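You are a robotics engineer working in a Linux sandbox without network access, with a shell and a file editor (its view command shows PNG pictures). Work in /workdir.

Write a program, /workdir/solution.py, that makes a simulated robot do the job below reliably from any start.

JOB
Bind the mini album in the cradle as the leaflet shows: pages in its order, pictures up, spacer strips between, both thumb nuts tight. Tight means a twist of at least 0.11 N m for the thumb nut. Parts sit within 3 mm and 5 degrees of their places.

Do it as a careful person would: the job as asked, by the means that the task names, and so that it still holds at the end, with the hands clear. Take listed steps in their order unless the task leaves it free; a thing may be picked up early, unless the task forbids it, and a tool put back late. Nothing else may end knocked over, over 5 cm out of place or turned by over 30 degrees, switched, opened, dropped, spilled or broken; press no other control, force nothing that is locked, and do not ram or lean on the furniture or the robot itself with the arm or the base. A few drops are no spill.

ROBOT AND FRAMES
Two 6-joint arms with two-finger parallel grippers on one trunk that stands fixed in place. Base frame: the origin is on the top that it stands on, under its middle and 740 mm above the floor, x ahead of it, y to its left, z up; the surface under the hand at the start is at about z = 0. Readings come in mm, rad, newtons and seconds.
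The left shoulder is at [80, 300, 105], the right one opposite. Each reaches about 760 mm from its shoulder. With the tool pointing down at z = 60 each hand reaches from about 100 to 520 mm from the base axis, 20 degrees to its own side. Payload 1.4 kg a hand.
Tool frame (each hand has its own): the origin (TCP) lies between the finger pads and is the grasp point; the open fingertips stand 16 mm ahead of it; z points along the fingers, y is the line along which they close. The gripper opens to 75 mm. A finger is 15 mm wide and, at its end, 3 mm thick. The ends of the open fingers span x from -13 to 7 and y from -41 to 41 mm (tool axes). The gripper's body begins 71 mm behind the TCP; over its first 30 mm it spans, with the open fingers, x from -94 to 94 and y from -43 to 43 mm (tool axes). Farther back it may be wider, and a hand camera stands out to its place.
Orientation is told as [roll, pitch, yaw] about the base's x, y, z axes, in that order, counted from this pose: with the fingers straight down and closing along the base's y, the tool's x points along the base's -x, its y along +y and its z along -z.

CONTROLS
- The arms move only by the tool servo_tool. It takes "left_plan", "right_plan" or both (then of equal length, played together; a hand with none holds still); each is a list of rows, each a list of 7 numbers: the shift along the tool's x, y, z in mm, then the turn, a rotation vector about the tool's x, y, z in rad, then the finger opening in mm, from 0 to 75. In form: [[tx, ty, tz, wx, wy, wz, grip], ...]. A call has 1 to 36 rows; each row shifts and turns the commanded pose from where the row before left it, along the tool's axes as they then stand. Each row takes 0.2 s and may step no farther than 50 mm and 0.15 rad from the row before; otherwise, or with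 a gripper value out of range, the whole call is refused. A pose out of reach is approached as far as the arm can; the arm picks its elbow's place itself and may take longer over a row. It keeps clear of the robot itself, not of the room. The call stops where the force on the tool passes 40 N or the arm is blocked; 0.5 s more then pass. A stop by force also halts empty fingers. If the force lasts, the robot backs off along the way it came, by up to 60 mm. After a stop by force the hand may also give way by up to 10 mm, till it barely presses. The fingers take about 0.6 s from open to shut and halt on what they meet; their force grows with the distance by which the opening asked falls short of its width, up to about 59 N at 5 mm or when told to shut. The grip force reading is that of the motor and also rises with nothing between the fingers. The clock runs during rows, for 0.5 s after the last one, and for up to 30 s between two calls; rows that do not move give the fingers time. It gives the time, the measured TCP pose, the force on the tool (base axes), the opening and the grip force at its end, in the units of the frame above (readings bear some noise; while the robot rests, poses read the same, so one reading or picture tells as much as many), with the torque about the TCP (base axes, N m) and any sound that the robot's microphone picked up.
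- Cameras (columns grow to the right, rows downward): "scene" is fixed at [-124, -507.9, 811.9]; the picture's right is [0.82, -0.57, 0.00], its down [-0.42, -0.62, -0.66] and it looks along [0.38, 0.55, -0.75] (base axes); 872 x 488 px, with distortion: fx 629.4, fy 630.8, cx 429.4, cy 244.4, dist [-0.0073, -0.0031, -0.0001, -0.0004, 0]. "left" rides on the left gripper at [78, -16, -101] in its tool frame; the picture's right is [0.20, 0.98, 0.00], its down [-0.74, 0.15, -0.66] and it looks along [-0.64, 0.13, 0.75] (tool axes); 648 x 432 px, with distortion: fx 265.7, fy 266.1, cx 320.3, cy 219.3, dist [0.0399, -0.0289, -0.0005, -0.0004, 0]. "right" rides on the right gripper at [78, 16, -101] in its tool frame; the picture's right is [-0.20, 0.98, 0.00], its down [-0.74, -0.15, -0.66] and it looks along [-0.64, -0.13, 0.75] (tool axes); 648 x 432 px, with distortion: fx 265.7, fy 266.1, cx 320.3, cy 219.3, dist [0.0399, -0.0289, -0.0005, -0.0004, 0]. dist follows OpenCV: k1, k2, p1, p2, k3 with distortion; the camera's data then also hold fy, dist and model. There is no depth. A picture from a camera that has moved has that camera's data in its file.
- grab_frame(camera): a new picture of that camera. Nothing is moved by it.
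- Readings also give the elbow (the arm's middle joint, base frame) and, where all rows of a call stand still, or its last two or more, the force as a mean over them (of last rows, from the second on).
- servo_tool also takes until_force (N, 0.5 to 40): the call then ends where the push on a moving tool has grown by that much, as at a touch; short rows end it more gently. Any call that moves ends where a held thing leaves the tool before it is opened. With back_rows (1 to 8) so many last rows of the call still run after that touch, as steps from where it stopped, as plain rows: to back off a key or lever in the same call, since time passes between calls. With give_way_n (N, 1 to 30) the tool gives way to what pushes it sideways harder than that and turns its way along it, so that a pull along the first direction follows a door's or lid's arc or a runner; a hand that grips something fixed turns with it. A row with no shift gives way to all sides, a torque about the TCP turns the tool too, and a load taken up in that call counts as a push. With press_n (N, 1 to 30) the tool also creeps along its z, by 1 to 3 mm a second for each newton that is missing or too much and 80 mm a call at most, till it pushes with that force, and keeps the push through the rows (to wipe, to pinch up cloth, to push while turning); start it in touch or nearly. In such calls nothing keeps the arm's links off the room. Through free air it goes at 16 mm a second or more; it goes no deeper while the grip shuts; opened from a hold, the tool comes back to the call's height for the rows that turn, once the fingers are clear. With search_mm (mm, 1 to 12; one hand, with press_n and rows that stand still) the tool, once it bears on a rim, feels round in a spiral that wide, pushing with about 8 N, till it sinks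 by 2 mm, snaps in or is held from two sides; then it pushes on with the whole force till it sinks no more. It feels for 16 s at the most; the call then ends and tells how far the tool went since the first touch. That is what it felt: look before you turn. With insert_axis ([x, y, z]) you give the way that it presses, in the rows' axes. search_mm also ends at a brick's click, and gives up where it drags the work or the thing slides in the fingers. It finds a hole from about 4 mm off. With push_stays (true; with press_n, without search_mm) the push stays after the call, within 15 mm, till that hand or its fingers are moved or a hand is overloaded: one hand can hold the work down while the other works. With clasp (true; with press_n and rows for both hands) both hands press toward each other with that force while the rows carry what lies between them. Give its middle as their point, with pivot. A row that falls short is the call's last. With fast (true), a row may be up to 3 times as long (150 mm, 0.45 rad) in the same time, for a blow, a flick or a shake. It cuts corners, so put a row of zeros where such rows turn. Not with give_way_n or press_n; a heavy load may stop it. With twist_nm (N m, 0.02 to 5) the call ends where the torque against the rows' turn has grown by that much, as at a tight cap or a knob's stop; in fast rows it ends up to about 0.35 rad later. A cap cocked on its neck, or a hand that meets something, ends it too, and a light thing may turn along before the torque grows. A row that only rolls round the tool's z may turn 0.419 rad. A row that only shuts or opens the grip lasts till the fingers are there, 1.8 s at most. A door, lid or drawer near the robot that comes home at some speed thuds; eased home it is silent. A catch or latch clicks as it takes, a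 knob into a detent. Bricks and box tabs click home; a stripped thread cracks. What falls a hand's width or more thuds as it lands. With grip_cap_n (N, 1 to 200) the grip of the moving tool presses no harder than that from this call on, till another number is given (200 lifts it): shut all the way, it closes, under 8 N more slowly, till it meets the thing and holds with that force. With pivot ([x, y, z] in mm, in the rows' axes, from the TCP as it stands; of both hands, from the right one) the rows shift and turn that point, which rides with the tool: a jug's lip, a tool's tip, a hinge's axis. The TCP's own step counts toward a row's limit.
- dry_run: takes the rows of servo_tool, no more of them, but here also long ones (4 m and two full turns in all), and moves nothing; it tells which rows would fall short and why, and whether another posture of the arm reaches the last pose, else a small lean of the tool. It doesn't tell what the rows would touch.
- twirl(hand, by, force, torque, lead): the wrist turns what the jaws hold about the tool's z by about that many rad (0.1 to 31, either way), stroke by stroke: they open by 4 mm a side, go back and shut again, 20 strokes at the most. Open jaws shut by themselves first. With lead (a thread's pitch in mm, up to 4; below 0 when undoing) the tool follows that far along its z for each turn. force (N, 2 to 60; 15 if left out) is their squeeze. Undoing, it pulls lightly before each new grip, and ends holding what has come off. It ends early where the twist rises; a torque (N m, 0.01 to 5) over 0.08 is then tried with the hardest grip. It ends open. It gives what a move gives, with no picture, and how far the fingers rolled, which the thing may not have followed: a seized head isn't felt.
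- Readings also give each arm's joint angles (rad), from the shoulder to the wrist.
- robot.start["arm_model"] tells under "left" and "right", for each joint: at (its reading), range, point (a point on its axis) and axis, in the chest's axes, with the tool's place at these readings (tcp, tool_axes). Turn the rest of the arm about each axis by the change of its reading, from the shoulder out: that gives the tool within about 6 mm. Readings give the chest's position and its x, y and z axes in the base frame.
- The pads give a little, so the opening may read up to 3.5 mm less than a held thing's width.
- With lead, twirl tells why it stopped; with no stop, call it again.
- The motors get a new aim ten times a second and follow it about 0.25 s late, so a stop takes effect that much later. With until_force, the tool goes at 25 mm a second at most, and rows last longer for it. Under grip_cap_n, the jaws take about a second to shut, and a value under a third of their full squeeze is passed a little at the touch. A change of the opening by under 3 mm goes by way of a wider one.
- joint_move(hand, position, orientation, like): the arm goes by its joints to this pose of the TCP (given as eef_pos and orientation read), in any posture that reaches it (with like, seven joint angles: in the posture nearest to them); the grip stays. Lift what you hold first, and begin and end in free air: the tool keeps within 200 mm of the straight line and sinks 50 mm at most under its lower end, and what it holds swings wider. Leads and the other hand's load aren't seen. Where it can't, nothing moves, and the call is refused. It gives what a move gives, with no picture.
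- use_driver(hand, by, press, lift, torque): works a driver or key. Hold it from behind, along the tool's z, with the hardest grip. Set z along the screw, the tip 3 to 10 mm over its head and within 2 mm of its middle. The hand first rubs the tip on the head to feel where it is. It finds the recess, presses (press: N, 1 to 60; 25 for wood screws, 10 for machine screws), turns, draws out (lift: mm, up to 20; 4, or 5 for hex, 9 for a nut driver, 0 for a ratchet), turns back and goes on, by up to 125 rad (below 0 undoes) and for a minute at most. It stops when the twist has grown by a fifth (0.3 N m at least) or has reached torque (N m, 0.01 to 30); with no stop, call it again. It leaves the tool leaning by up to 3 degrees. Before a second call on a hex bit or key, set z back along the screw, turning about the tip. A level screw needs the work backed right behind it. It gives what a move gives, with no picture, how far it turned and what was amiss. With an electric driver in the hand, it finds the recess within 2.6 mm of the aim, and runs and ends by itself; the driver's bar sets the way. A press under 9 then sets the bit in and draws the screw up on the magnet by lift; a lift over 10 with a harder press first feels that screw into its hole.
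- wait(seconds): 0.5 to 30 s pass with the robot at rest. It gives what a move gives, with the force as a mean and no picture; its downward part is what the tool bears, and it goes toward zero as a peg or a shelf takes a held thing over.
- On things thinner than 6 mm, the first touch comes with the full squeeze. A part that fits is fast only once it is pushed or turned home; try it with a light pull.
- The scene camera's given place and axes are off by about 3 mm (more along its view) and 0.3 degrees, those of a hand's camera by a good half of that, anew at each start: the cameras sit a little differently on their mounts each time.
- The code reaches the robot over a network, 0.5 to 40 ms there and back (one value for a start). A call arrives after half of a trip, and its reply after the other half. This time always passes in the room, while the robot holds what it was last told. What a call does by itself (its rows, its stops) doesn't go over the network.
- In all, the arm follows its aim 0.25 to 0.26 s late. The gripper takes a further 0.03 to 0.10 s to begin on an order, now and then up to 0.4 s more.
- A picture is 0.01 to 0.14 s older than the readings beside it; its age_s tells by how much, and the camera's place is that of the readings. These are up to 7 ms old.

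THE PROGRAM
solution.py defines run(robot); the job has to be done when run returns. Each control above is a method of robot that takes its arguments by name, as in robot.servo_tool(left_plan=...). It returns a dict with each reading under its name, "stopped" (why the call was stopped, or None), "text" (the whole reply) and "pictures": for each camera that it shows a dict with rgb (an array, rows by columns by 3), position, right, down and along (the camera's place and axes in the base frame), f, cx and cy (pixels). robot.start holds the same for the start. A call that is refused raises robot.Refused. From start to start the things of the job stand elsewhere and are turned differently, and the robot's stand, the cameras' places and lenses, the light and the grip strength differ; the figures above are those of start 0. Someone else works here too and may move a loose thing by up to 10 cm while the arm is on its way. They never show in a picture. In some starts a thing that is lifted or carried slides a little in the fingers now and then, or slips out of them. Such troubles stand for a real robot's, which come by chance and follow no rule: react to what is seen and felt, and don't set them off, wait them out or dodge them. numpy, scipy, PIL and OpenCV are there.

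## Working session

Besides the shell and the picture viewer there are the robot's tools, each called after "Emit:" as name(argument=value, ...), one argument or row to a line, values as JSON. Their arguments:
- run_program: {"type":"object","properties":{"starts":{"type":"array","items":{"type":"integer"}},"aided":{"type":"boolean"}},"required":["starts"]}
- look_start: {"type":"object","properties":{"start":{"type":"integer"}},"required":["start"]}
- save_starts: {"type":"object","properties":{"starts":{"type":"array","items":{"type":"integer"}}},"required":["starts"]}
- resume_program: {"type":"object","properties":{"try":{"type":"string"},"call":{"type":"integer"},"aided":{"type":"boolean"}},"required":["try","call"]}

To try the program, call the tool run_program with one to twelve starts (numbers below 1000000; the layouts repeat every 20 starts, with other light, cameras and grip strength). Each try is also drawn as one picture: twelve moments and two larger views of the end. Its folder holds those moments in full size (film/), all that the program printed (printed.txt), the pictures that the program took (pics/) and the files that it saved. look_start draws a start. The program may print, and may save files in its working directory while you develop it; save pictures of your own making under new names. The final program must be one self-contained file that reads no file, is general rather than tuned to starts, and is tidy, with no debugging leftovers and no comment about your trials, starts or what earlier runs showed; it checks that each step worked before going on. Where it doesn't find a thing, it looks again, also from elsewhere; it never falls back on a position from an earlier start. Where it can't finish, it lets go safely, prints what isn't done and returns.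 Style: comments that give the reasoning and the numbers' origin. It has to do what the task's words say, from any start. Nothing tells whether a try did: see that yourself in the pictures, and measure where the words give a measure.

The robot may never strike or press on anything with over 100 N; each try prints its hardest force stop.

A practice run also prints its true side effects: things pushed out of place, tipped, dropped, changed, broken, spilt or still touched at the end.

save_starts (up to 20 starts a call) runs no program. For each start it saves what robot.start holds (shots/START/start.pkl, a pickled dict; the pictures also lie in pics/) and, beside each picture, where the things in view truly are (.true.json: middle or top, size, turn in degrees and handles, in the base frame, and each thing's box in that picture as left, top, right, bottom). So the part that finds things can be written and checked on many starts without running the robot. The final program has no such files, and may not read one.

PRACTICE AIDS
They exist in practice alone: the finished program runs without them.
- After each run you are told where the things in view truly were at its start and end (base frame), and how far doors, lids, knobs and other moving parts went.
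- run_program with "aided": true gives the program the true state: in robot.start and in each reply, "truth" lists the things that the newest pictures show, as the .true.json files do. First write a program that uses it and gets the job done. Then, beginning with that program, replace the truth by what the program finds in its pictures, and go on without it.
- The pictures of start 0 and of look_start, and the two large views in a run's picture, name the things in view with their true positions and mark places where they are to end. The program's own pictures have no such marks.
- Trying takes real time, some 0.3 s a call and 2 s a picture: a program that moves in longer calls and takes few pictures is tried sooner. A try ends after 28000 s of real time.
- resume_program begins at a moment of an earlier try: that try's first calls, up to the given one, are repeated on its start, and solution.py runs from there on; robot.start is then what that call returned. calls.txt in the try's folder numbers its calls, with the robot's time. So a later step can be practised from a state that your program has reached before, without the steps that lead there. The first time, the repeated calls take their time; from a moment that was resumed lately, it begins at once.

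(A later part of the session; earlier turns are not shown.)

```bash
cd /workdir; ls; ls runs; cat runs/007_start0/notes.txt; cat runs/007_start0/printed.txt | tail -20; wc -l src/*.py dev/*.py
```

```text
build.py
dev
pics
runs
shots
solution.py
src
start0
002_start0
003_start0
004_start0
004_start18
005_start1
005_start14
006_start1
006_start13
006_start14
006_start19
006_start2
006_start27
007_start0
#10 ('red', 'green', 'yellow', 'blue') []
#10 album option 89.83 0.00
#10 album option -90.17 0.00
#10 PLAN post cover right 0.00 [ 1. -0. 0.]
#11 lying post cover True 0.93 294 [-0.23 0.15 -0.18 -0.02 -0.12 -0.03]
#12 lying post cover True 0.86 282 [-0.05 -0.03 -0.15 -0. -0.04 -0.01]
#12 grasp error [ 1.36 -0.19 -0.41]
#12 shut 59.60 16.3
#13 held post cover True 0.93 241 [-0.31 -0. -0.06 0.41 -0.16 0.07] 59.60 [ 1.2 -0.2 -3.7]
#14 held post cover True 0.94 241 [ 0.14 0.03 -0.1 -0.04 0.11 0. ] 59.60 [1. 0.2 2.6]
#14 cradle 0.79 179 [ 0.14 0.26 -0.15 0.02 -0.06 -0.12]
#15 held post cover True 0.88 241 [ 0.02 -0.03 -0.16 0.06 0.05 0.04] 59.60 [1. 2.2 0.9]
#15 line up [0.65 0.87 0.58 0.75 0.87 0.5 ]
#16 held post cover True 0.95 241 [ 0.05 -0. 0.01 0.06 0.01 0.01] 59.60 [-2.8 -5.4 -0.9]
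#16 line up [0.51 0.59 0.4 0.61 0.59 0.37]
#17 held post cover True 0.94 241 [-0.03 0.03 0.09 -0.06 -0.09 -0.04] 59.60 [-2.5 -5. -1.1]
#17 line up [-0.47 -1.64 0.13 -0.59 -1.64 0.47]
#18 held post cover True 0.93 241 [ 0.03 -0.03 -0.08 0.08 0. 0.03] 59.60 [ 2.2 4.7 -0.5]
#18 line up [ 0.19 -0.11 1.47 0.02 -0.11 1.43]
#19 held post cover True 0.87 241 [ 0.2 0.02 -0.27 0.07 -0.15 -0.03] 59.60 [0.2 2.3 0.9]
#19 lower 0.50 True [ 0.63 0.91 -3.03 0.33 0.91 -2.97]
Traceback (most recent call last):
  File "solution.py", line 1352, in run
    job.bind()
    ~~~~~~~~^^
  File "solution.py", line 1309, in bind
    self.add(self.post_cover)
    ~~~~~~~~^^^^^^^^^^^^^^^^^
  File "solution.py", line 1291, in add
    self.seat_post_cover(arm)
    ~~~~~~~~~~~~~~~~~~~~^^^^^
  File "solution.py", line 1273, in seat_post_cover
    self.lower(arm, part, 0.5)
    ~~~~~~~~~~^^^^^^^^^^^^^^^^
  File "solution.py", line 1259, in lower
    raise Trouble(f"the {part.name} caught on its way down")
<run_path>.Trouble: the post cover caught on its way down

   10 src/00_head.py
   77 src/10_geometry.py
   61 src/20_view.py
  179 src/30_mat.py
  124 src/40_edges.py
  275 src/50_arm.py
  247 src/60_things.py
   39 src/65_leaflet.py
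  284 src/70_job.py
   13 dev/base.py
    9 dev/data0.py
   67 dev/fing.py
   33 dev/geo.py
  112 dev/grid.py
   15 dev/hooks.py
   20 dev/kin0.py
   32 dev/lib.py
   17 dev/mont.py
   25 dev/run0.py
   22 dev/survey0.py
   34 dev/vis0.py
 1695 total
```

```bash
cd /workdir; cat src/00_head.py src/10_geometry.py src/20_view.py src/50_arm.py
```

```text
"""Bind the mini album."""
from collections import namedtuple
from copy import copy
from itertools import permutations, product

import cv2
import numpy as np
from scipy import ndimage
from scipy.optimize import lsq_linear
from scipy.spatial.transform import Rotation
# ---------------------------------------------------------------------------
# Poses (4 x 4 matrices, mm and rad)
# ---------------------------------------------------------------------------

UP = np.array([0.0, 0.0, 1.0])
FINGERS_DOWN = np.diag([-1.0, 1.0, -1.0, 1.0])  # the tool at orientation [0, 0, 0]


def frame(rotation=np.eye(3), origin=(0.0, 0.0, 0.0)):
    pose = np.eye(4)
    pose[:3, :3], pose[:3, 3] = rotation, origin
    return pose


def turn(vector):
    return cv2.Rodrigues(np.array(vector, float))[0]


def turn_vector(rotation):
    return Rotation.from_matrix(rotation).as_rotvec()


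def shift(x=0.0, y=0.0, z=0.0):
    return frame(origin=(x, y, z))


def level(x, y, z, yaw):
    """The pose of something that lies flat."""
    return frame(turn(UP * yaw), (x, y, z))


def upright(x, y, z, yaw):
    """The pose of a tool whose fingers point straight down."""
    return level(x, y, z, yaw) @ FINGERS_DOWN


def raised(pose, height):
    return shift(z=height) @ pose


def inverse(pose):
    return frame(pose[:3, :3].T, -pose[:3, :3].T @ pose[:3, 3])


def carry(pose, points):
    return np.asarray(points, float) @ pose[:3, :3].T + pose[:3, 3]


def yaw_of(pose):
    return np.arctan2(pose[1, 0], pose[0, 0])


def tilt_of(pose):
    return np.arccos(np.clip(pose[2, 2], -1, 1))


def wrap(angle, period=2 * np.pi):
    return (angle + period / 2) % period - period / 2


def unit(vectors):
    return vectors / np.maximum(np.linalg.norm(vectors, axis=-1, keepdims=True), 1e-12)


def difference(a, b):
    """Shift and turn (base axes) that lead from pose a to pose b."""
    return np.r_[b[:3, 3] - a[:3, 3], turn_vector(b[:3, :3] @ a[:3, :3].T)]


def moved(pose, change):
    """The counterpart of difference()."""
    return frame(turn(change[3:]) @ pose[:3, :3], pose[:3, 3] + change[:3])


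def nearest_rotation(matrix):
    u, _, v = np.linalg.svd(matrix)
    return u @ v
# ---------------------------------------------------------------------------
# Pictures
# ---------------------------------------------------------------------------

class View:
    """One picture with its lens and with the best known pose of its camera."""

    def __init__(self, picture):
        self.rgb = np.asarray(picture["rgb"], np.float32)
        self.soft = cv2.GaussianBlur(self.rgb, (0, 0), 0.6)
        self.size = np.array(self.rgb.shape[1::-1])
        self.focal = np.array([picture["f"], picture.get("fy", picture["f"])], float)
        self.centre = np.array([picture["cx"], picture["cy"]], float)
        self.dist = np.array(picture.get("dist", np.zeros(5)), float)
        axes = np.array([picture["right"], picture["down"], picture["along"]], float).T
        self.told = frame(nearest_rotation(axes), picture["position"])
        self.pose = self.told.copy()
        self.free = np.ones(self.rgb.shape[:2], np.uint8)  # 0 where the robot hides the room
        self.mat_colour = None

    @property
    def eye(self):
        return self.pose[:3, 3]

    def pixels(self, points):
        """Where points appear; far outside the picture if the lens cannot see them."""
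        local = (np.asarray(points, float) - self.eye) @ self.pose[:3, :3]
        depth = np.maximum(local[..., 2], 1e-3)
        x, y = local[..., 0] / depth, local[..., 1] / depth
        r2 = x * x + y * y
        k1, k2, p1, p2, k3 = self.dist
        gain = 1 + r2 * (k1 + r2 * (k2 + r2 * k3))
        uv = np.stack([x * gain + 2 * p1 * x * y + p2 * (r2 + 2 * x * x),
                       y * gain + p1 * (r2 + 2 * y * y) + 2 * p2 * x * y], -1)
        # Beyond 55 degrees off the axis the lens polynomial folds back on itself.
        return np.where((r2 < 2.0)[..., None], uv * self.focal + self.centre, -1000.0)

    def rays(self, uv):
        """Lines of sight of pixels, in the camera's axes."""
        lens = np.array([[self.focal[0], 0, self.centre[0]], [0, self.focal[1], self.centre[1]], [0, 0, 1]])
        flat = cv2.undistortPointsIter(np.asarray(uv, float).reshape(-1, 1, 2), lens, self.dist,
                                       None, None, (3, 30, 1e-6)).reshape(-1, 2)
        return np.c_[flat, np.ones(len(flat))]

    def shows(self, uv, margin=0):
        inside = np.all((uv >= margin) & (uv <= self.size - 1 - margin), axis=-1)
        at = np.clip(np.round(uv).astype(int), 0, self.size - 1)
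        return inside & (self.free[at[..., 1], at[..., 0]] > 0)

    def colours(self, uv):
        """Colours at a two-dimensional array of pixel places."""
        return cv2.remap(self.soft, uv.astype(np.float32), None, cv2.INTER_CUBIC,
                         borderMode=cv2.BORDER_REPLICATE)

    def plan(self, pose, half_x, half_y, cell):
        """The picture laid onto a plane: colours and what is in view, indexed [x, y] of the pose."""
        x, y = (np.arange(-int(half / cell), int(half / cell) + 1) * cell for half in (half_x, half_y))
        local = np.stack([*np.meshgrid(x, y, indexing="ij"), np.zeros((len(x), len(y)))], -1)
        points = carry(pose, local)
        uv = self.pixels(points)
        return self.colours(uv), self.shows(uv, 2), points
# ---------------------------------------------------------------------------
# The arms
# ---------------------------------------------------------------------------

WIDE_OPEN = 75.0
AT_LIMIT = 0.06   # rad that a joint should keep from its end, to leave room for corrections
FINGERTIP = 16.0  # the fingertips stand this far ahead of the TCP

# The fingers' outlines as the hand's camera sees them, measured in pictures: which finger (-1 on
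# the camera's side), both ends (tool axes, y outward from the finger's inner face), outward direction.
FINGER_LINES = [(-1, (7.1, 2.7, 11.5), (7.4, 6.9, -13.0), (0, 1, 0)),
                (-1, (7.8, 9.6, -20.5), (7.8, 22.3, -51.0), (0, 1, 0)),
                (1, (8.0, 1.5, 11.5), (8.0, 6.0, -14.0), (0, 1, 0)),
                (1, (8.1, 8.7, -20.5), (8.2, 18.8, -45.0), (0, 1, 0)),
                (-1, (-9.4, -0.4, 9.5), (-52.9, 2.3, -38.5), (-1, 0, 0)),
                (1, (-9.4, -0.4, 9.5), (-52.9, 2.3, -38.5), (-1, 0, 0)),
                (1, (-2.0, 0.0, 15.1), (3.0, 0.0, 15.1), (0, 0, 1))]
FINGER_HULLS = [[(8, 0, 15), (8, 2.5, 15), (-6, 0, 15), (8, 9.5, -20), (8, 0, -20), (-36, 0, -20)],
                [(8, 9.5, -20), (8, 0, -20), (-36, 0, -20), (8, 27, -56), (10, 27, -70), (-75, 0, -62)]]


class Chain:
    """An arm's joints and links, as robot.start tells them."""

    TURNING = [0, 1, 3, 4, 5, 6]  # the third of the seven joints is fixed

    def __init__(self, start, name):
        model = start["arm_model"][name]
        chest = frame(nearest_rotation(np.array(start["chest axes"]).T), start["chest position"])
        self.at = np.array(model["at"])[self.TURNING]
        self.low, self.high = (np.array(model["range"])[self.TURNING] + (0.02, -0.02)).T
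        self.low[2] = 0.45  # with the elbow straighter than this, the arm is hard to steer
        self.points = carry(chest, model["point"])[self.TURNING]
        self.axes = unit(np.array(model["axis"])[self.TURNING] @ chest[:3, :3].T)
        self.tool = chest @ frame(nearest_rotation(np.array(model["tool_axes"]).T), model["tcp"])

    def pose(self, joints):
        """The tool's pose, and how it changes with each joint (6 x 6)."""
        pose, axes, points = np.eye(4), [], []
        for axis, point, angle in zip(self.axes, self.points, joints - self.at):
            axes.append(pose[:3, :3] @ axis)
            points.append(carry(pose, point))
            rotation = turn(axis * angle)
            pose = pose @ frame(rotation, point - rotation @ point)
        pose = pose @ self.tool
        return pose, np.c_[np.cross(axes, pose[:3, 3] - points), axes].T


class TrueChain:
    """Where the tool truly is at given joint readings, learnt from the pictures of the mat.

    The unknowns: each joint's zero (6), the arm's foot's shift (3) and turn (3), and the sag of
    shoulder and elbow (2). Their usual values and spreads come from calibrating against the grid.
    """

    USUAL = np.r_[np.radians([0, 0.45, 0.3, 0, 0, 0]), 0, 0, 0, np.radians([0, -1.1, 0, 0.3, 0.3])]
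    SPREAD = np.r_[np.radians([1, 1, 1, 5, 2, 3]), 20, 12, 6, np.radians([0.5, 0.6, 1, 0.3, 0.3])]
    SCATTER = np.array([0.6, 0.6, 0.6, 0.004, 0.004, 0.004])  # backlash that no model explains

    def __init__(self, chain):
        self.chain = chain
        self.errors = self.USUAL.copy()
        self.covariance = np.diag(self.SPREAD ** 2)
        self.rest = np.zeros(6)  # what the model left unexplained in the newest picture

    def model(self, joints):
        """The pose, and how it changes with the joints and with the unknowns."""
        levers = -self.chain.pose(joints)[1][2, 1:3] / 300
        joints = joints + self.errors[:6] + np.r_[0, self.errors[12:] * levers, 0, 0, 0]
        pose, by_joint = self.chain.pose(joints)
        foot, rotation = self.chain.points[0], turn(self.errors[9:12])
        by_foot = np.eye(6)
        by_foot[:3, 3:] = np.cross(np.eye(3), pose[:3, 3] - foot).T
        pose = frame(rotation, foot - rotation @ foot + self.errors[6:9]) @ pose
        return pose, by_joint, np.c_[by_joint, by_foot, by_joint[:, 1:3] * levers]

    def pose(self, joints):
        return moved(self.model(joints)[0], self.rest)

    def doubt(self, joints):
        """By how many mm the predicted place may be off."""
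        slope = self.model(joints)[2][:3]
        return 1 + np.sqrt(np.trace(slope @ self.covariance @ slope.T))

    def learn(self, sightings):
        """Fit the unknowns to pairs of joint readings and true poses, the newest last."""
        for _ in range(2 if len(sightings) > 8 else 4):
            normal_matrix = np.diag(1 / self.SPREAD ** 2)
            gradient = (self.USUAL - self.errors) / self.SPREAD ** 2
            for joints, seen in sightings:
                pose, _, slope = self.model(joints)
                slope = slope / self.SCATTER[:, None]
                normal_matrix += slope.T @ slope
                gradient += slope.T @ (difference(pose, seen) / self.SCATTER)
            self.covariance = np.linalg.inv(normal_matrix)
            self.errors = self.errors + self.covariance @ gradient
        self.rest = difference(self.model(joints)[0], seen)

    def solve(self, goal, joints):
        """The readings near the given ones that put the tool there; at a joint's limit the turn gives way."""
        weight = np.array([1, 1, 1, 40, 40, 10])
        for _ in range(25):
            pose, slope, _ = self.model(joints)
            error = difference(moved(pose, self.rest), goal) * weight
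            # The rows below the slope damp the step, which a nearly straight elbow would blow up.
            low, high = np.maximum(self.chain.low - joints, -0.25), np.minimum(self.chain.high - joints, 0.25)
            step = lsq_linear(np.vstack([slope * weight[:, None], 4 * np.eye(6)]), np.r_[error, np.zeros(6)],
                              (low, high), method="bvls").x
            joints = joints + step
            if np.abs(step).max() < 2e-4:
                break
        return joints

    def posture(self, goal, joints):
        """Like solve(), for a goal that may lie far off: first aim the shoulder and the wrist's roll."""
        joints, foot = joints.copy(), self.chain.points[0]
        now, then = (np.arctan2(*(pose[:3, 3] - foot)[1::-1]) for pose in (self.pose(joints), goal))
        joints[0] += wrap(then - now) * np.sign(self.chain.axes[0, 2])
        pose, slope, _ = self.model(joints)
        roll = yaw_of(inverse(pose) @ goal) * np.sign(slope[3:, 5] @ pose[:3, 2])
        joints[5] = wrap(joints[5] + roll)
        return self.solve(goal, np.clip(joints, self.chain.low, self.chain.high))


class Arm:
    """One arm with its gripper and camera. All poses are true ones, not those that it reads."""

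    def __init__(self, robot, name):
        self.robot, self.name = robot, name
        self.side = 1 if name == "left" else -1
        self.chain = Chain(robot.start, name)
        self.true = TrueChain(self.chain)
        self.reading = robot.start
        self.command = self.read_pose()  # the rows of servo_tool go on from the last commanded pose
        self.grip = WIDE_OPEN
        self.mat = None
        self.told_mount = inverse(self.command) @ View(robot.start["pictures"][name]).told
        self.mount = self.told_mount
        self.finger_views, self.sightings = [], []
        self.load = self.in_hand = None  # what it holds, and that thing's pose in the tool's frame

    def read(self, what):
        return np.array(self.reading[f"{self.name}_{what}"], float)

    def read_pose(self):
        rotation = Rotation.from_euler("xyz", self.read("orientation")).as_matrix()
        return frame(rotation, self.read("eef_pos")) @ FINGERS_DOWN

    @property
    def joints(self):
        return self.read("joint angles")[Chain.TURNING]

    @property
    def pose(self):
        return self.true.pose(self.joints)

    @property
    def opening(self):
        return float(self.read("opening"))

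    def nearest(self, goal):
        """The pose that the tool would reach when sent to the goal."""
        return self.true.pose(self.true.posture(goal, self.joints))

    def strain(self, goal):
        """0 for a pose well within reach, AT_LIMIT where a joint is at its end, then plus the rad that it misses by."""
        joints = self.true.posture(goal, self.joints)
        error = difference(goal, self.true.pose(joints))
        margin = np.minimum(joints - self.chain.low, self.chain.high - joints).min()
        return np.linalg.norm(error[3:]) + np.linalg.norm(error[:3]) / 100 + max(0, AT_LIMIT - margin)

    # -- moving --

    def go(self, *goals, pace=35.0, fine=False, **options):
        """Along straight lines through the goals, pace mm a row. Tells whether nothing stopped it.

        Friction holds the joints a little off their command. A fine move keeps that lag, so that
        a small step is commanded as just that step.
        """
        path, joints = [], self.joints
        for goal in goals:
            end = self.true.posture(goal, joints)
            a, b = self.true.pose(joints)[:3, 3], self.true.pose(end)[:3, 3]
            swing = np.linalg.norm(self.true.model(joints)[1][3:] @ (end - joints))
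            count = int(np.ceil(max(np.linalg.norm(b - a) / pace, swing / 0.11, 1)))
            for part in np.arange(1, count + 1) / count:
                between = np.clip(joints + part * (end - joints), self.chain.low, self.chain.high)
                between = self.true.solve(frame(self.true.pose(between)[:3, :3], a + part * (b - a)), between)
                path.append(self.chain.pose(between)[0])
            joints = end
        lag = difference(self.chain.pose(self.joints)[0], self.command)
        shares = np.ones(len(path)) if fine else np.linspace(1, 0, len(path) + 1)[1:]
        done = self.play([moved(pose, lag * share) for pose, share in zip(path, shares)], **options)
        if done and not fine:
            # Part of the lag is lasting (sag, or a command that the robot has set back).
            self.command = moved(self.command, 0.3 * difference(self.command, self.read_pose()))
        return done

    def play(self, poses, **options):
        rows = []
        for pose in poses:
            change = difference(self.command, pose)
            count = int(max(np.linalg.norm(change[:3]) / 48, np.linalg.norm(change[3:]) / 0.145)) + 1
            for _ in range(count):
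                axes = self.command[:3, :3]
                rows.append([*(change[:3] @ axes / count), *(change[3:] @ axes / count), self.grip])
                self.command = moved(self.command, change / count)
        for first in range(0, len(rows), 36):
            plan = np.array(rows[first:first + 36]).tolist()
            self.reading = self.robot.servo_tool(**{self.name + "_plan": plan}, **options)
            if self.reading["stopped"]:
                break
        astray = difference(self.command, self.read_pose())
        if self.reading["stopped"] or np.linalg.norm(astray[:3]) > 8 or np.linalg.norm(astray[3:]) > 0.06:
            self.command = self.read_pose()
        return not self.reading["stopped"]

    def set_grip(self, opening, **options):
        self.grip = float(np.clip(opening, 0, WIDE_OPEN))
        return self.play([self.command], **options)

    # -- seeing --

    def finger_frames(self, opening):
        """For each finger, how to take points from its table into the tool's frame."""
        sides = {finger: finger * self.side for finger in (-1, 1)}
        return {finger: frame(np.diag([1, y, 1]), (0, y * opening / 2, 0)) for finger, y in sides.items()}

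    def calibrate_mount(self, view):
        """The camera sits up to 5 mm off its told place; the open fingers in its pictures show where."""
        view = copy(view)
        view.pose = self.told_mount
        self.finger_views.append(view)
        frames = self.finger_frames(WIDE_OPEN)
        rows = np.vstack([segment(*carry(frames[finger], (a, b)), frames[finger][:3, :3] @ out, 1)
                          for finger, a, b, out in FINGER_LINES])
        result = fit(lambda eye: rows, self.finger_views, np.eye(4), (2, 1.2, 2, 0.002, 0.002, 0.002),
                     reaches=(10, 7, 5, 3, 2, 2))
        self.mount = inverse(result.pose) @ self.told_mount

    def free_pixels(self, view):
        """The mask of what the gripper leaves in view."""
        reach = max(45, self.opening / 2 + 27)
        hulls = [carry(place, hull) for place in self.finger_frames(self.opening).values() for hull in FINGER_HULLS]
        hulls.append([(x, y * reach, z) for x, z in ((10, -60), (-75, -60), (10, -90), (-75, -110)) for y in (-1, 1)])
        free = np.ones(view.rgb.shape[:2], np.uint8)
        for hull in hulls:
            local = carry(inverse(self.mount), hull)
            uv = local[:, :2] / local[:, 2:] * view.focal + view.centre
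            cv2.fillConvexPoly(free, cv2.convexHull(np.round(uv).astype(np.int32)), 0)
        return cv2.erode(free, np.ones((7, 7), np.uint8))

    def look(self):
        """A new picture. If view.sure, the grid in it has told where the camera and the tool are."""
        view = View(self.robot.grab_frame(camera=self.name)["pictures"][self.name])
        if self.opening > WIDE_OPEN - 0.5 and len(self.finger_views) < 5:
            self.calibrate_mount(view)
        view.free = self.free_pixels(view)
        # Before anything is learnt, the place that the tool reads is the best guess.
        expected = self.pose if self.sightings else self.read_pose()
        doubt = self.true.doubt(self.joints) if self.sightings else 12.0

        def guess(rotation):
            axes = expected[:3, :3] if rotation is None else rotation @ self.mount[:3, :3].T
            return frame(axes, expected[:3, 3]) @ self.mount

        camera = locate_camera(view, self.mat, guess, doubt)
        view.sure = camera is not None
        view.pose = camera if view.sure else guess(None)
        if view.sure:
            # Of several sightings in one posture only the newest counts.
            self.sightings = [old for old in self.sightings[-40:] if np.abs(old[0] - self.joints).max() > 0.15]
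            self.sightings.append((self.joints, camera))
            self.true.learn([(joints, seen @ inverse(self.mount)) for joints, seen in self.sightings])
        return view
```

```bash
cd /workdir; cat src/60_things.py src/70_job.py
```

```text
# ---------------------------------------------------------------------------
# The things of the job. Sizes are measured in pictures located by the grid.
# ---------------------------------------------------------------------------
# A thing's frame lies in the middle of its underside: x along its length, y toward its holes, z up.

RAIL_TOP = 20.0      # the drying rests stand 12 mm high on the mat
POST_X, POST_Y = 35.0, 19.0
POST_TOP = 44.0      # above the post cover's underside

# Colours as log(red / green), log(blue / green) and log brightness, each relative to the mat's,
# which takes out the light and the camera's cast; then the spread of the hue and of the brightness.
COLOURS = {"red": (1.17, -0.24, -0.3, 0.25, 0.8), "yellow": (0.27, -1.25, 0.05, 0.25, 0.8),
           "green": (-0.59, -0.44, -0.55, 0.2, 0.8), "blue": (-0.5, 0.33, -0.1, 0.2, 0.8),
           "brown": (0.35, -0.49, 0.1, 0.08, 0.8), "wood": (0.22, -0.34, 0.25, 0.07, 0.8),
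           "dark": (0.1, 0.02, -1.0, 0.08, 0.45), "pale": (0.02, -0.15, 0.5, 0.16, 0.35),
           "teal": (-0.17, -0.01, -0.35, 0.08, 0.6), "brass": (0.32, -1.1, -0.2, 0.28, 1.0)}


def likeness(colours, white, name):
    """From 0 to 1: how much like the named colour these are, where a grey thing has the colour white."""
    red, blue, bright, hue_spread, bright_spread = COLOURS[name]
    logs = np.log((colours.clip(0) + 5) / (white + 5))
    hue = np.hypot(logs[..., 0] - logs[..., 1] - red, logs[..., 2] - logs[..., 1] - blue) / hue_spread
    return np.exp(-0.5 * (hue ** 4 + ((logs.mean(-1) - bright) / bright_spread) ** 4))


class Thing:
    name = "thing"
    period = 2 * np.pi                 # the turn after which it looks the same
    supports = (RAIL_TOP, MAT_TOP)     # heights at which it may lie
    holes_y = POST_Y
    least_count = 50                   # so many samples of its edges must be in view
    depth = 2.5                        # the fingertips reach this far below its underside
    half, thick, height = (0.0, 0.0), 0.0, 0.0
    faces = ()                         # seen from above: colour, x from, x to, y from, y to
    bulges = ()                        # boxes (low corner, high corner) that may hide its own edges

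    def __init__(self):
        self.pose = None

    @property
    def face_height(self):
        return self.thick

    def outline(self, eye):
        raise NotImplementedError

    def edges(self, eye):
        rows = self.outline(eye)
        return rows[~hidden(rows[:, :3], eye, [(np.eye(4), *box) for box in self.bulges])]

    def board(self):
        return rectangle(-self.half[0], self.half[0], -self.half[1], self.half[1], self.thick)

    def holes(self, polarity):
        return np.vstack([circle(x, self.holes_y, self.thick, 3.45, polarity, count=16) for x in (-POST_X, POST_X)])

    def is_shown_by(self, result):
        """With the right pose 75 to 99 % of the samples meet an edge, with a wrong one up to about half."""
        return result.share > 0.62 and result.count >= self.least_count

    def covers(self, pose):
        return self.pose is not None and np.all(np.abs((inverse(self.pose) @ pose)[:2, 3]) < self.half)

    def boxes(self, pose):
        """What it hides of other things, with a margin for the blur of its own edges."""
        half = np.array(self.half) + 0.8
        return [(pose, (*-half, 0), (*half, self.thick)), *((pose, *box) for box in self.bulges)]


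class Page(Thing):
    half, thick, height = (55.0, 29.0), 2.4, 6.0
    bulges = (((-46.8, -24.8, 2.4), (46.8, 3.8, 5.9)),)  # the picture stands proud of the page

    def __init__(self, colour):
        super().__init__()
        self.colour, self.name = colour, f"{colour} page"
        self.faces = ((colour, -55, 55, -29, 29), (None, -47, 47, -25, 4))

    def outline(self, eye):
        return np.vstack([self.board(), self.holes(0), rectangle(-47, 47, -25, 4, self.height, -1)])


class Strip(Thing):
    name, period, holes_y = "spacer strip", np.pi, 0.0
    half, thick, height = (55.0, 10.0), 4.0, 4.0
    depth = 1.0
    faces = (("brown", -55, 55, -10, 10),)

    def outline(self, eye):
        return np.vstack([self.board(), self.holes(0)])


class PostCover(Thing):
    name = "post cover"
    half, thick, height = (57.0, 30.0), 3.0, POST_TOP
    faces = (("dark", -57, 57, -30, 30), ("pale", -47, 47, -25, 4))
    bulges = (((-46.8, -24.8, 3.0), (46.8, 3.8, 6.5)),)

    def posts(self, eye, above):
        """The posts' outlines above some height; their last 7 mm taper to a tip of 2 mm radius."""
        rows = []
        for x in (-POST_X, POST_X):
            rows.append(circle(x, POST_Y, POST_TOP, 2.0, count=12))
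            if above < POST_TOP - 10:
                rows.append(cylinder_sides(x, POST_Y, above + 1, POST_TOP - 7, 2.95, eye))
        return np.vstack(rows)

    def outline(self, eye):
        return np.vstack([self.board(), rectangle(-47, 47, -25, 4, 6.6, -1), self.posts(eye, self.thick)])


class PatternedCover(Thing):
    name = "patterned cover"
    half, thick, height = (57.0, 30.0), 3.0, 3.0
    faces = (("dark", -57, 57, 8, 30), ("pale", -57, 57, -30, 8))

    def outline(self, eye):
        return np.vstack([self.board(), self.holes(0), segment((-55, 8.1, 3), (55, 8.1, 3), (0, 1, 0), -1)])


class Nut(Thing):
    name, period, supports, holes_y = "thumb nut", 0.0, (MAT_TOP,), 0.0
    half, thick, height = (10.0, 10.0), 12.0, 12.0
    least_count, depth = 25, -3.5
    faces = (("brass", -9, 9, -9, 9),)

    def outline(self, eye):
        foot = circle(0, 0, 0, 9.8, count=28)
        facing = ((eye - foot[:, :3]) * foot[:, 6:9]).sum(1) > 0
        return np.vstack([circle(0, 0, 12, 9.8, count=28), circle(0, 0, 12, 3.1, count=16), foot[facing]])


class Cradle(Thing):
    name, period, supports = "cradle", np.pi, (MAT_TOP,)
    half, thick, height = (75.0, 50.0), 10.0, 29.4
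    face_height = 22.0
    ledge = 23.8  # the post cover rests this high, between two wooden blocks with walls round it
    faces = (("teal", -75, 75, -50, 50), ("wood", -66, -40, -38, 38), ("wood", 40, 66, -38, 38))
    bulges = tuple((np.minimum(*corners) + 0.2, np.maximum(*corners) - 0.2)
                   for low, high in (((40, -38, 10), (66, 38, ledge)), ((58, -38, 10), (66, 38, 29)),
                                     ((40, 32, 10), (66, 38, 29)), ((40, -38, 10), (66, -32, 29)))
                   for corners in (np.array([low, high]), np.array([low, high]) * (-1, 1, 1)))

    def outline(self, eye):
        """Of the edges of base and blocks, those at which the far side drops out of sight."""
        rows = [rectangle(-75, 75, -50, 50, 10, weight=0.3)]
        for end in (-1, 1):
            rows += [segment((66 * end, -36, 29), (66 * end, 36, 29), (end, 0, 0)),
                     segment((58 * end, -30, 29), (58 * end, 30, 29), (-end, 0, 0)),
                     segment((40 * end, -30, self.ledge), (40 * end, 30, self.ledge), (-end, 0, 0))]
            for side in (-1, 1):
                rows += [segment((41 * end, 38 * side, 29.4), (65 * end, 38 * side, 29.4), (0, side, 0)),
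                         segment((41 * end, 32 * side, 29.4), (57 * end, 32 * side, 29.4), (0, -side, 0))]
        return np.vstack(rows)


class Album(Thing):
    """The post cover with what is stacked on it so far."""

    def __init__(self, cover):
        super().__init__()
        self.cover, self.parts = cover, []
        self.half = cover.half

    @property
    def thick(self):
        return sum(part.thick for part in self.parts)

    def seat(self, part, height=None):
        """Where a part belongs in the album's frame, by default as the next one."""
        return shift(0, POST_Y - part.holes_y, self.thick if height is None else height)

    def edges(self, eye):
        """The posts, and more faintly the upper two parts, which have half a millimetre of play on them."""
        rows, height, boxes = [self.cover.posts(eye, self.thick)], self.thick, []
        for part in self.parts[:-3:-1]:
            height -= part.thick
            seat = self.seat(part, height)
            own = part.edges(carry(inverse(seat), eye))
            own = own[own[:, 2] < 10]
            own[:, :3] = carry(seat, own[:, :3])
            own[:, 10] *= 1.0 if part is self.cover else 0.1
            rows.append(own[~hidden(own[:, :3], eye, boxes)])
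            boxes += part.boxes(seat)
        return np.vstack(rows)


def colour_maps(names, views, plane, half_x, half_y, cell):
    """For each colour, a map of it on the plane from all views; steep looks count most."""
    sums, total = dict.fromkeys(names, 0.0), 1e-6
    for view in views:
        colours, seen, points = view.plan(plane, half_x, half_y, cell)
        weight = seen * (unit(view.eye - points) @ plane[:3, 2]).clip(0) ** 8
        total = total + weight
        for name in names:
            sums[name] = sums[name] + weight * likeness(colours, view.mat_colour, name)
    return {name: (sums[name] / total).astype(np.float32) for name in names}, points


def colour_matches(thing, views, plane):
    """Poses on the plane, best first, at which the colours lie as on the thing's face."""
    cell, border = 2.0, 6.0
    names = {face[0] for face in thing.faces if face[0]}
    maps, points = colour_maps(names, views, plane, *(MAT_HALF + 40), cell)
    steps = int(np.hypot(*thing.half) / cell + 6)
    x, y = np.mgrid[-steps:steps + 1, -steps:steps + 1] * cell
    yaws = np.arange(0, max(thing.period, 0.01), np.radians(4))
    scores = np.zeros((len(yaws), *points.shape[:2]), np.float32)
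    for score, yaw in zip(scores, yaws):
        u, v = np.cos(yaw) * x + np.sin(yaw) * y, np.cos(yaw) * y - np.sin(yaw) * x
        near = (np.abs(u) < thing.half[0] + border) & (np.abs(v) < thing.half[1] + border)
        for name in names:
            wanted = np.zeros(x.shape, bool)
            for colour, x0, x1, y0, y1 in thing.faces:
                wanted[(u > x0) & (u < x1) & (v > y0) & (v < y1)] = colour == name
            kernel = wanted / wanted.sum() - (near & ~wanted) / (near & ~wanted).sum()
            score += cv2.filter2D(maps[name], -1, np.float32(kernel / len(names)), borderType=cv2.BORDER_CONSTANT)
    best = scores.max(0)
    peaks = np.argwhere((best == ndimage.maximum_filter(best, 13)) & (best > 0.25))
    return [(best[i, j], level(*points[i, j], yaw_of(plane) + yaws[scores[:, i, j].argmax()]))
            for i, j in sorted(peaks, key=lambda p: -best[p[0], p[1]])[:8]]


LYING = (4, 4, 0.5, 0.005, 0.005, 0.06)  # leeway of a thing that lies flat at a known height


def fit_around(thing, views, guess, leeway, boxes=(), spread=5.0):
    """Like fit(), but where that ends on the wrong edges, try again from places around the guess."""
    best = fit(thing.edges, views, guess, leeway, boxes)
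    if best.share < 0.75:
        for x, y in product((-spread, 0, spread), repeat=2):
            result = fit(thing.edges, views, guess @ shift(x, y), leeway, boxes)
            best = max(best, result, key=lambda r: r.share * min(r.count, thing.least_count))
    return best


def search(thing, views, mat, support, taken):
    """The poses, best first, where colours and edges fit the thing lying at that height, clear of those taken."""
    found = []
    for score, pose in colour_matches(thing, views, raised(mat, support + thing.face_height - MAT_TOP)):
        if not any(other.covers(pose) for other in taken):
            near = sorted(views, key=lambda view: np.linalg.norm(view.eye - pose[:3, 3]))[:3]
            result = fit_around(thing, near, raised(pose, -thing.face_height), LYING)
            if thing.is_shown_by(result):
                found.append((score + result.share, result.pose))
    return [pose for _, pose in sorted(found, key=lambda pair: -pair[0])]
# ---------------------------------------------------------------------------
# The job
# ---------------------------------------------------------------------------

CLEAR = 90.0      # fingertips and loads travel this high: the posts in the cradle reach up to z = 76
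SQUEEZE = 20.0    # N
TOUCH = 10.0      # N; the joints' friction alone changes the vertical force reading by up to 5 N
HELD = (3, 0.6, 1.5, 0.03, 0.08, 0.02)  # leeway of a thing in the fingers: it may slide and pivot between them


class Trouble(Exception):
    """A step did not work."""


def note(*a):
    pass


def grasp_of(thing, yaw, lean):
    """The tool's pose in a thing's frame: across its width, leaning about the line along which it closes."""
    middle = thing.thick / 2
    return (upright(0, 0, middle, yaw) @ frame(turn((0, lean, 0)))
            @ shift(z=middle + thing.depth - FINGERTIP))


def hole_errors(part, goal):
    """The way from each of the part's holes to where it would be at the goal."""
    holes = [(x, part.holes_y, 0) for x in (-POST_X, POST_X)]
    return carry(goal, holes) - carry(part.pose, holes)


class Job:
    def __init__(self, robot):
        self.robot = robot
        self.left, self.right = self.arms = [Arm(robot, name) for name in ("left", "right")]
        self.mat = None
        self.cradle, self.post_cover, self.top_cover = Cradle(), PostCover(), PatternedCover()
        self.pages = {colour: Page(colour) for colour in PAGE_COLOURS}
        self.strips, self.nuts = [Strip() for _ in range(5)], [Nut() for _ in range(2)]
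        self.things = [self.cradle, self.post_cover, self.top_cover, *self.pages.values(), *self.strips, *self.nuts]
        self.album = Album(self.post_cover)
        self.working = None  # the arm that is out of its parking place

    # -- getting about --

    def station(self, arm, distance, height=125):
        """Over the mat's middle line on the arm's own side, its camera looking along the mat."""
        return self.mat @ upright(0, arm.side * distance, height, -arm.side * np.pi / 2)

    def travel(self, arm, goal):
        """Up, across and down to the goal, after the other arm has made way."""
        if self.working not in (None, arm):
            other, self.working = self.working, None
            self.travel(other, self.station(other, 325))
        self.working = arm
        here, height = arm.pose, CLEAR + FINGERTIP
        way = [goal]
        if np.linalg.norm((goal - here)[:2, 3]) > 12 or np.linalg.norm(difference(here, goal)[3:]) > 0.3:
            way = [raised(pose, height - pose[2, 3]) for pose in (here, goal) if pose[2, 3] < height - 3] + way
        if not arm.go(*way, pace=25 if arm.load else 35):
            raise Trouble(f"the {arm.name} arm was stopped on its way: {arm.reading['stopped']}")

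    # -- finding things --

    def find_mat(self):
        self.mat = find_mat(View(self.robot.start["pictures"]["scene"]))
        if self.mat is None:
            raise Trouble("the mat is not to be seen")
        # The scene camera misplaces the mat by up to 20 mm, the hand at its start pose by about 3 mm.
        self.left.mat = self.mat
        if self.left.look().sure:
            self.mat = shift(*(self.left.read_pose() - self.left.pose)[:2, 3]) @ self.mat
        for arm in self.arms:
            arm.mat, arm.sightings = self.mat, []
            arm.look()

    def survey(self):
        views = []
        for arm in (self.right, self.left):
            for distance in (325, 195, 80):
                self.travel(arm, self.station(arm, distance))
                views.append(arm.look())
        return [view for view in views if view.sure]

    def find(self, things, views):
        """Give each of these things the best pose that no other thing has taken."""
        for thing in things:
            thing.pose = None
        for thing in things:
            for support in thing.supports:
                if thing.pose is None:
                    alike = [other for other in things if other.name == thing.name and other.pose is None]
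                    for other, pose in zip(alike, search(thing, views, self.mat, support, self.things)):
                        other.pose = pose

    def read_leaflet(self):
        arm, views = self.left, []
        arm.grip = 0.0  # shut fingers hide less of it
        for y in (-40, 130):
            self.travel(arm, self.mat @ frame(turn((0, -0.7, 0)), (100, y, 220)) @ FINGERS_DOWN)
            views.append(arm.look())
        arm.grip = WIDE_OPEN
        return page_order(views, self.mat)

    # -- planning --

    def over_seat(self, arm, part, in_hand, height):
        """The tool's pose that holds the part this high over the album's underside, and its strain.

        At the end of its reach the tool cannot point straight down. The part may then roll a
        little about the line of its holes, which still lets it slide down the posts.
        """
        options = []
        for roll in (0, 0.05, -0.05, 0.1, -0.1):
            holes = frame(turn((roll, 0, 0)), (0, POST_Y, height))
            goal = self.album.pose @ holes @ shift(y=-part.holes_y) @ inverse(in_hand)
            options.append((arm.strain(goal) + 0.4 * abs(roll), goal))
            if options[-1][0] < 0.02:
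                break
        return min(options, key=lambda option: option[0])

    def plan(self, part):
        """The cost, the arm, the grasp and the part's pose (a strip has two) that suit both taking and placing."""
        options = []
        height = 10 if part is self.post_cover else POST_TOP + 3
        poses = [part.pose @ level(0, 0, 0, yaw) for yaw in np.arange(0, 6, part.period)]
        for lean in (0, 0.12, -0.12, 0.25, -0.25):
            for arm, yaw, pose in product(self.arms, (0, np.pi), poses):
                grasp = grasp_of(part, yaw, lean)
                taking = arm.strain(pose @ grasp)
                if taking < AT_LIMIT + 0.2:
                    placing = self.over_seat(arm, part, inverse(grasp), height)[0]
                    options.append((taking + 3 * placing + 0.15 * abs(lean), arm, grasp, pose))
            if options and min(option[0] for option in options) < 0.02:
                break
        return min(options, key=lambda option: option[0], default=(np.inf, None, None, None))

    def choose_album_pose(self):
        """The cradle takes the album either way round. The leaflet has the posts on the far side."""
        options = []
        for yaw in (0, np.pi):
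            self.album.pose = pose = self.cradle.pose @ level(0, 0, Cradle.ledge, yaw)
            cost = max(self.plan(part)[0] for part in (self.post_cover, self.top_cover, *self.pages.values()))
            options.append((cost - 0.2 * (inverse(self.mat) @ pose)[0, 1], pose))
            note('album option', np.degrees(yaw_of(pose)), cost)
        self.album.pose = min(options, key=lambda option: option[0])[1]

    # -- taking --

    def see_lying(self, arm, thing):
        view = arm.look()
        result = fit_around(thing, [view], thing.pose, LYING)
        note('lying', thing.name, view.sure, result.share, result.count, difference(thing.pose, result.pose))
        if not thing.is_shown_by(result):
            raise Trouble(f"the {thing.name} is no longer where it was")
        thing.pose = result.pose

    def see_held(self, arm):
        """Measure the load; it may have slid in the fingers. Gives the picture."""
        thing, view = arm.load, arm.look()
        result = fit_around(thing, [view], arm.pose @ arm.in_hand, HELD)
        note('held', thing.name, view.sure, result.share, result.count, difference(arm.in_hand, inverse(arm.pose) @ result.pose), arm.opening, arm.read('contact_force'))
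        if not thing.is_shown_by(result):
            raise Trouble(f"the {thing.name} is not in the fingers as it was")
        thing.pose, arm.in_hand = result.pose, inverse(arm.pose) @ result.pose
        return view

    def take(self, arm, thing, grasp):
        def goal(height):
            pose = raised(thing.pose @ grasp, height)
            return frame(arm.nearest(pose)[:3, :3], pose[:3, 3])

        width = 2 * thing.half[1]
        arm.grip = WIDE_OPEN if width > 30 else width + 14
        self.travel(arm, goal(thing.height + 25))
        self.see_lying(arm, thing)
        for attempt in range(4):
            if not arm.go(goal(0), pace=8, fine=attempt > 0, until_force=TOUCH):
                raise Trouble(f"the fingers met something beside the {thing.name}")
            self.see_lying(arm, thing)
            error = (goal(0) - arm.pose)[:3, 3]
            note('grasp error', error)
            if abs(error[2]) < 0.7 + 0.15 * attempt and np.linalg.norm(error[:2]) < 2:
                break
        arm.set_grip(0, grip_cap_n=SQUEEZE)
        note('shut', arm.opening, arm.read('finger_force'))
        if not width - 4.5 < arm.opening < width + 1.5:
            raise Trouble(f"the fingers did not close on the {thing.name}")
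        # Shutting centres and squares the thing between the fingers.
        x, _, z = (inverse(arm.pose) @ thing.pose)[:3, 3]
        arm.load, arm.in_hand = thing, frame(inverse(grasp)[:3, :3], (x, 0, z))
        arm.go(raised(arm.pose, 18), pace=6, fine=True)
        self.see_held(arm)

    def let_go(self, arm, gap):
        """Open by a gap on each side and rise straight up."""
        arm.set_grip(2 * (arm.load.half[1] + gap))
        arm.load = None
        arm.go(raised(arm.pose, 10), raised(arm.pose, CLEAR + FINGERTIP - 8 - arm.pose[2, 3]), pace=15, fine=True)

    # -- stacking --

    def see_album(self, view, boxes=()):
        result = fit_around(self.album, [view], self.album.pose, (1, 1, 0.15, 0.003, 0.003, 0.02), boxes)
        note('album', view.sure, result.share, result.count, difference(self.album.pose, result.pose))
        if not self.album.is_shown_by(result):
            raise Trouble("the album is no longer where it was")
        self.album.pose = result.pose

    def line_up(self, arm, part, height, tolerance):
        """Hold the part this high with its holes over their places."""
        for attempt in range(10):
            arm.go(self.over_seat(arm, part, arm.in_hand, height)[1], pace=10, fine=True)
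            self.see_held(arm)
            errors = hole_errors(part, self.album.pose @ self.album.seat(part, height))
            note('line up', errors.ravel())
            if np.linalg.norm(errors[:, :2], axis=1).max() < tolerance + 0.07 * attempt and np.abs(errors[:, 2]).max() < 1.6:
                return
        raise Trouble(f"the {part.name} could not be lined up")

    def lower(self, arm, part, height):
        """Down to this height in stages, each checked: a part that catches on something stays behind."""
        now = (inverse(self.album.pose) @ part.pose @ shift(y=part.holes_y))[2, 3]
        while now > height + 1:
            aim = max(height, now - (8 if now > POST_TOP - 2 else 14))
            free = arm.go(self.over_seat(arm, part, arm.in_hand, aim)[1], pace=3, fine=True, until_force=TOUCH)
            self.see_held(arm)
            errors = hole_errors(part, self.album.pose @ self.album.seat(part, aim))
            note('lower', aim, free, errors.ravel())
            if errors[:, 2].min() < -3:
                raise Trouble(f"the {part.name} caught on its way down")
            now = aim

    def seat_post_cover(self, arm):
        part = self.post_cover
        aside = self.over_seat(arm, part, arm.in_hand, 35)[1]
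        self.travel(arm, shift(*self.album.pose[:2, 1] * -60) @ aside)
        view = self.see_held(arm)
        result = fit_around(self.cradle, [view], self.cradle.pose, LYING, part.boxes(part.pose))
        note('cradle', result.share, result.count, difference(self.cradle.pose, result.pose))
        self.album.pose = result.pose @ inverse(self.cradle.pose) @ self.album.pose
        self.cradle.pose = result.pose
        arm.go(aside, self.over_seat(arm, part, arm.in_hand, 12)[1], pace=20)
        self.line_up(arm, part, 8.5, 0.5)
        self.lower(arm, part, 0.5)
        self.let_go(arm, 4)

    def thread(self, arm, part):
        aside = self.over_seat(arm, part, arm.in_hand, POST_TOP + 12)[1]
        self.travel(arm, shift(*self.album.pose[:2, 1] * -65) @ aside)
        self.see_album(self.see_held(arm), part.boxes(part.pose))
        arm.go(aside, self.over_seat(arm, part, arm.in_hand, POST_TOP + 6)[1], pace=20)
        self.line_up(arm, part, POST_TOP + 3, 0.5)
        is_strip = isinstance(part, Strip)
        self.lower(arm, part, self.album.thick + (6 if is_strip else 1.5))
        self.let_go(arm, 2.5 if is_strip else 4)

    def add(self, part):
        cost, arm, grasp, part.pose = self.plan(part)
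        note('PLAN', part.name, arm.name, cost, grasp[:3, 0])
        self.take(arm, part, grasp)
        if part is self.post_cover:
            self.seat_post_cover(arm)
        else:
            self.thread(arm, part)
        arm.set_grip(WIDE_OPEN)
        view = arm.look()
        seat = self.album.pose @ self.album.seat(part)
        result = fit_around(part, [view], seat, (1, 1, 3, 0.05, 0.05, 0.02))
        note('seated', result.share, result.count, difference(seat, result.pose))
        part.pose = result.pose
        self.album.parts.append(part)
        self.see_album(view)

    def bind(self):
        self.find_mat()
        self.find(self.things, self.survey())
        order = self.read_leaflet()
        note(order, [thing.name for thing in self.things if thing.pose is None])
        self.choose_album_pose()
        self.add(self.post_cover)
        for strip, part in zip(self.strips, [*(self.pages[colour] for colour in order), self.top_cover]):
            self.add(strip)
            self.add(part)
```

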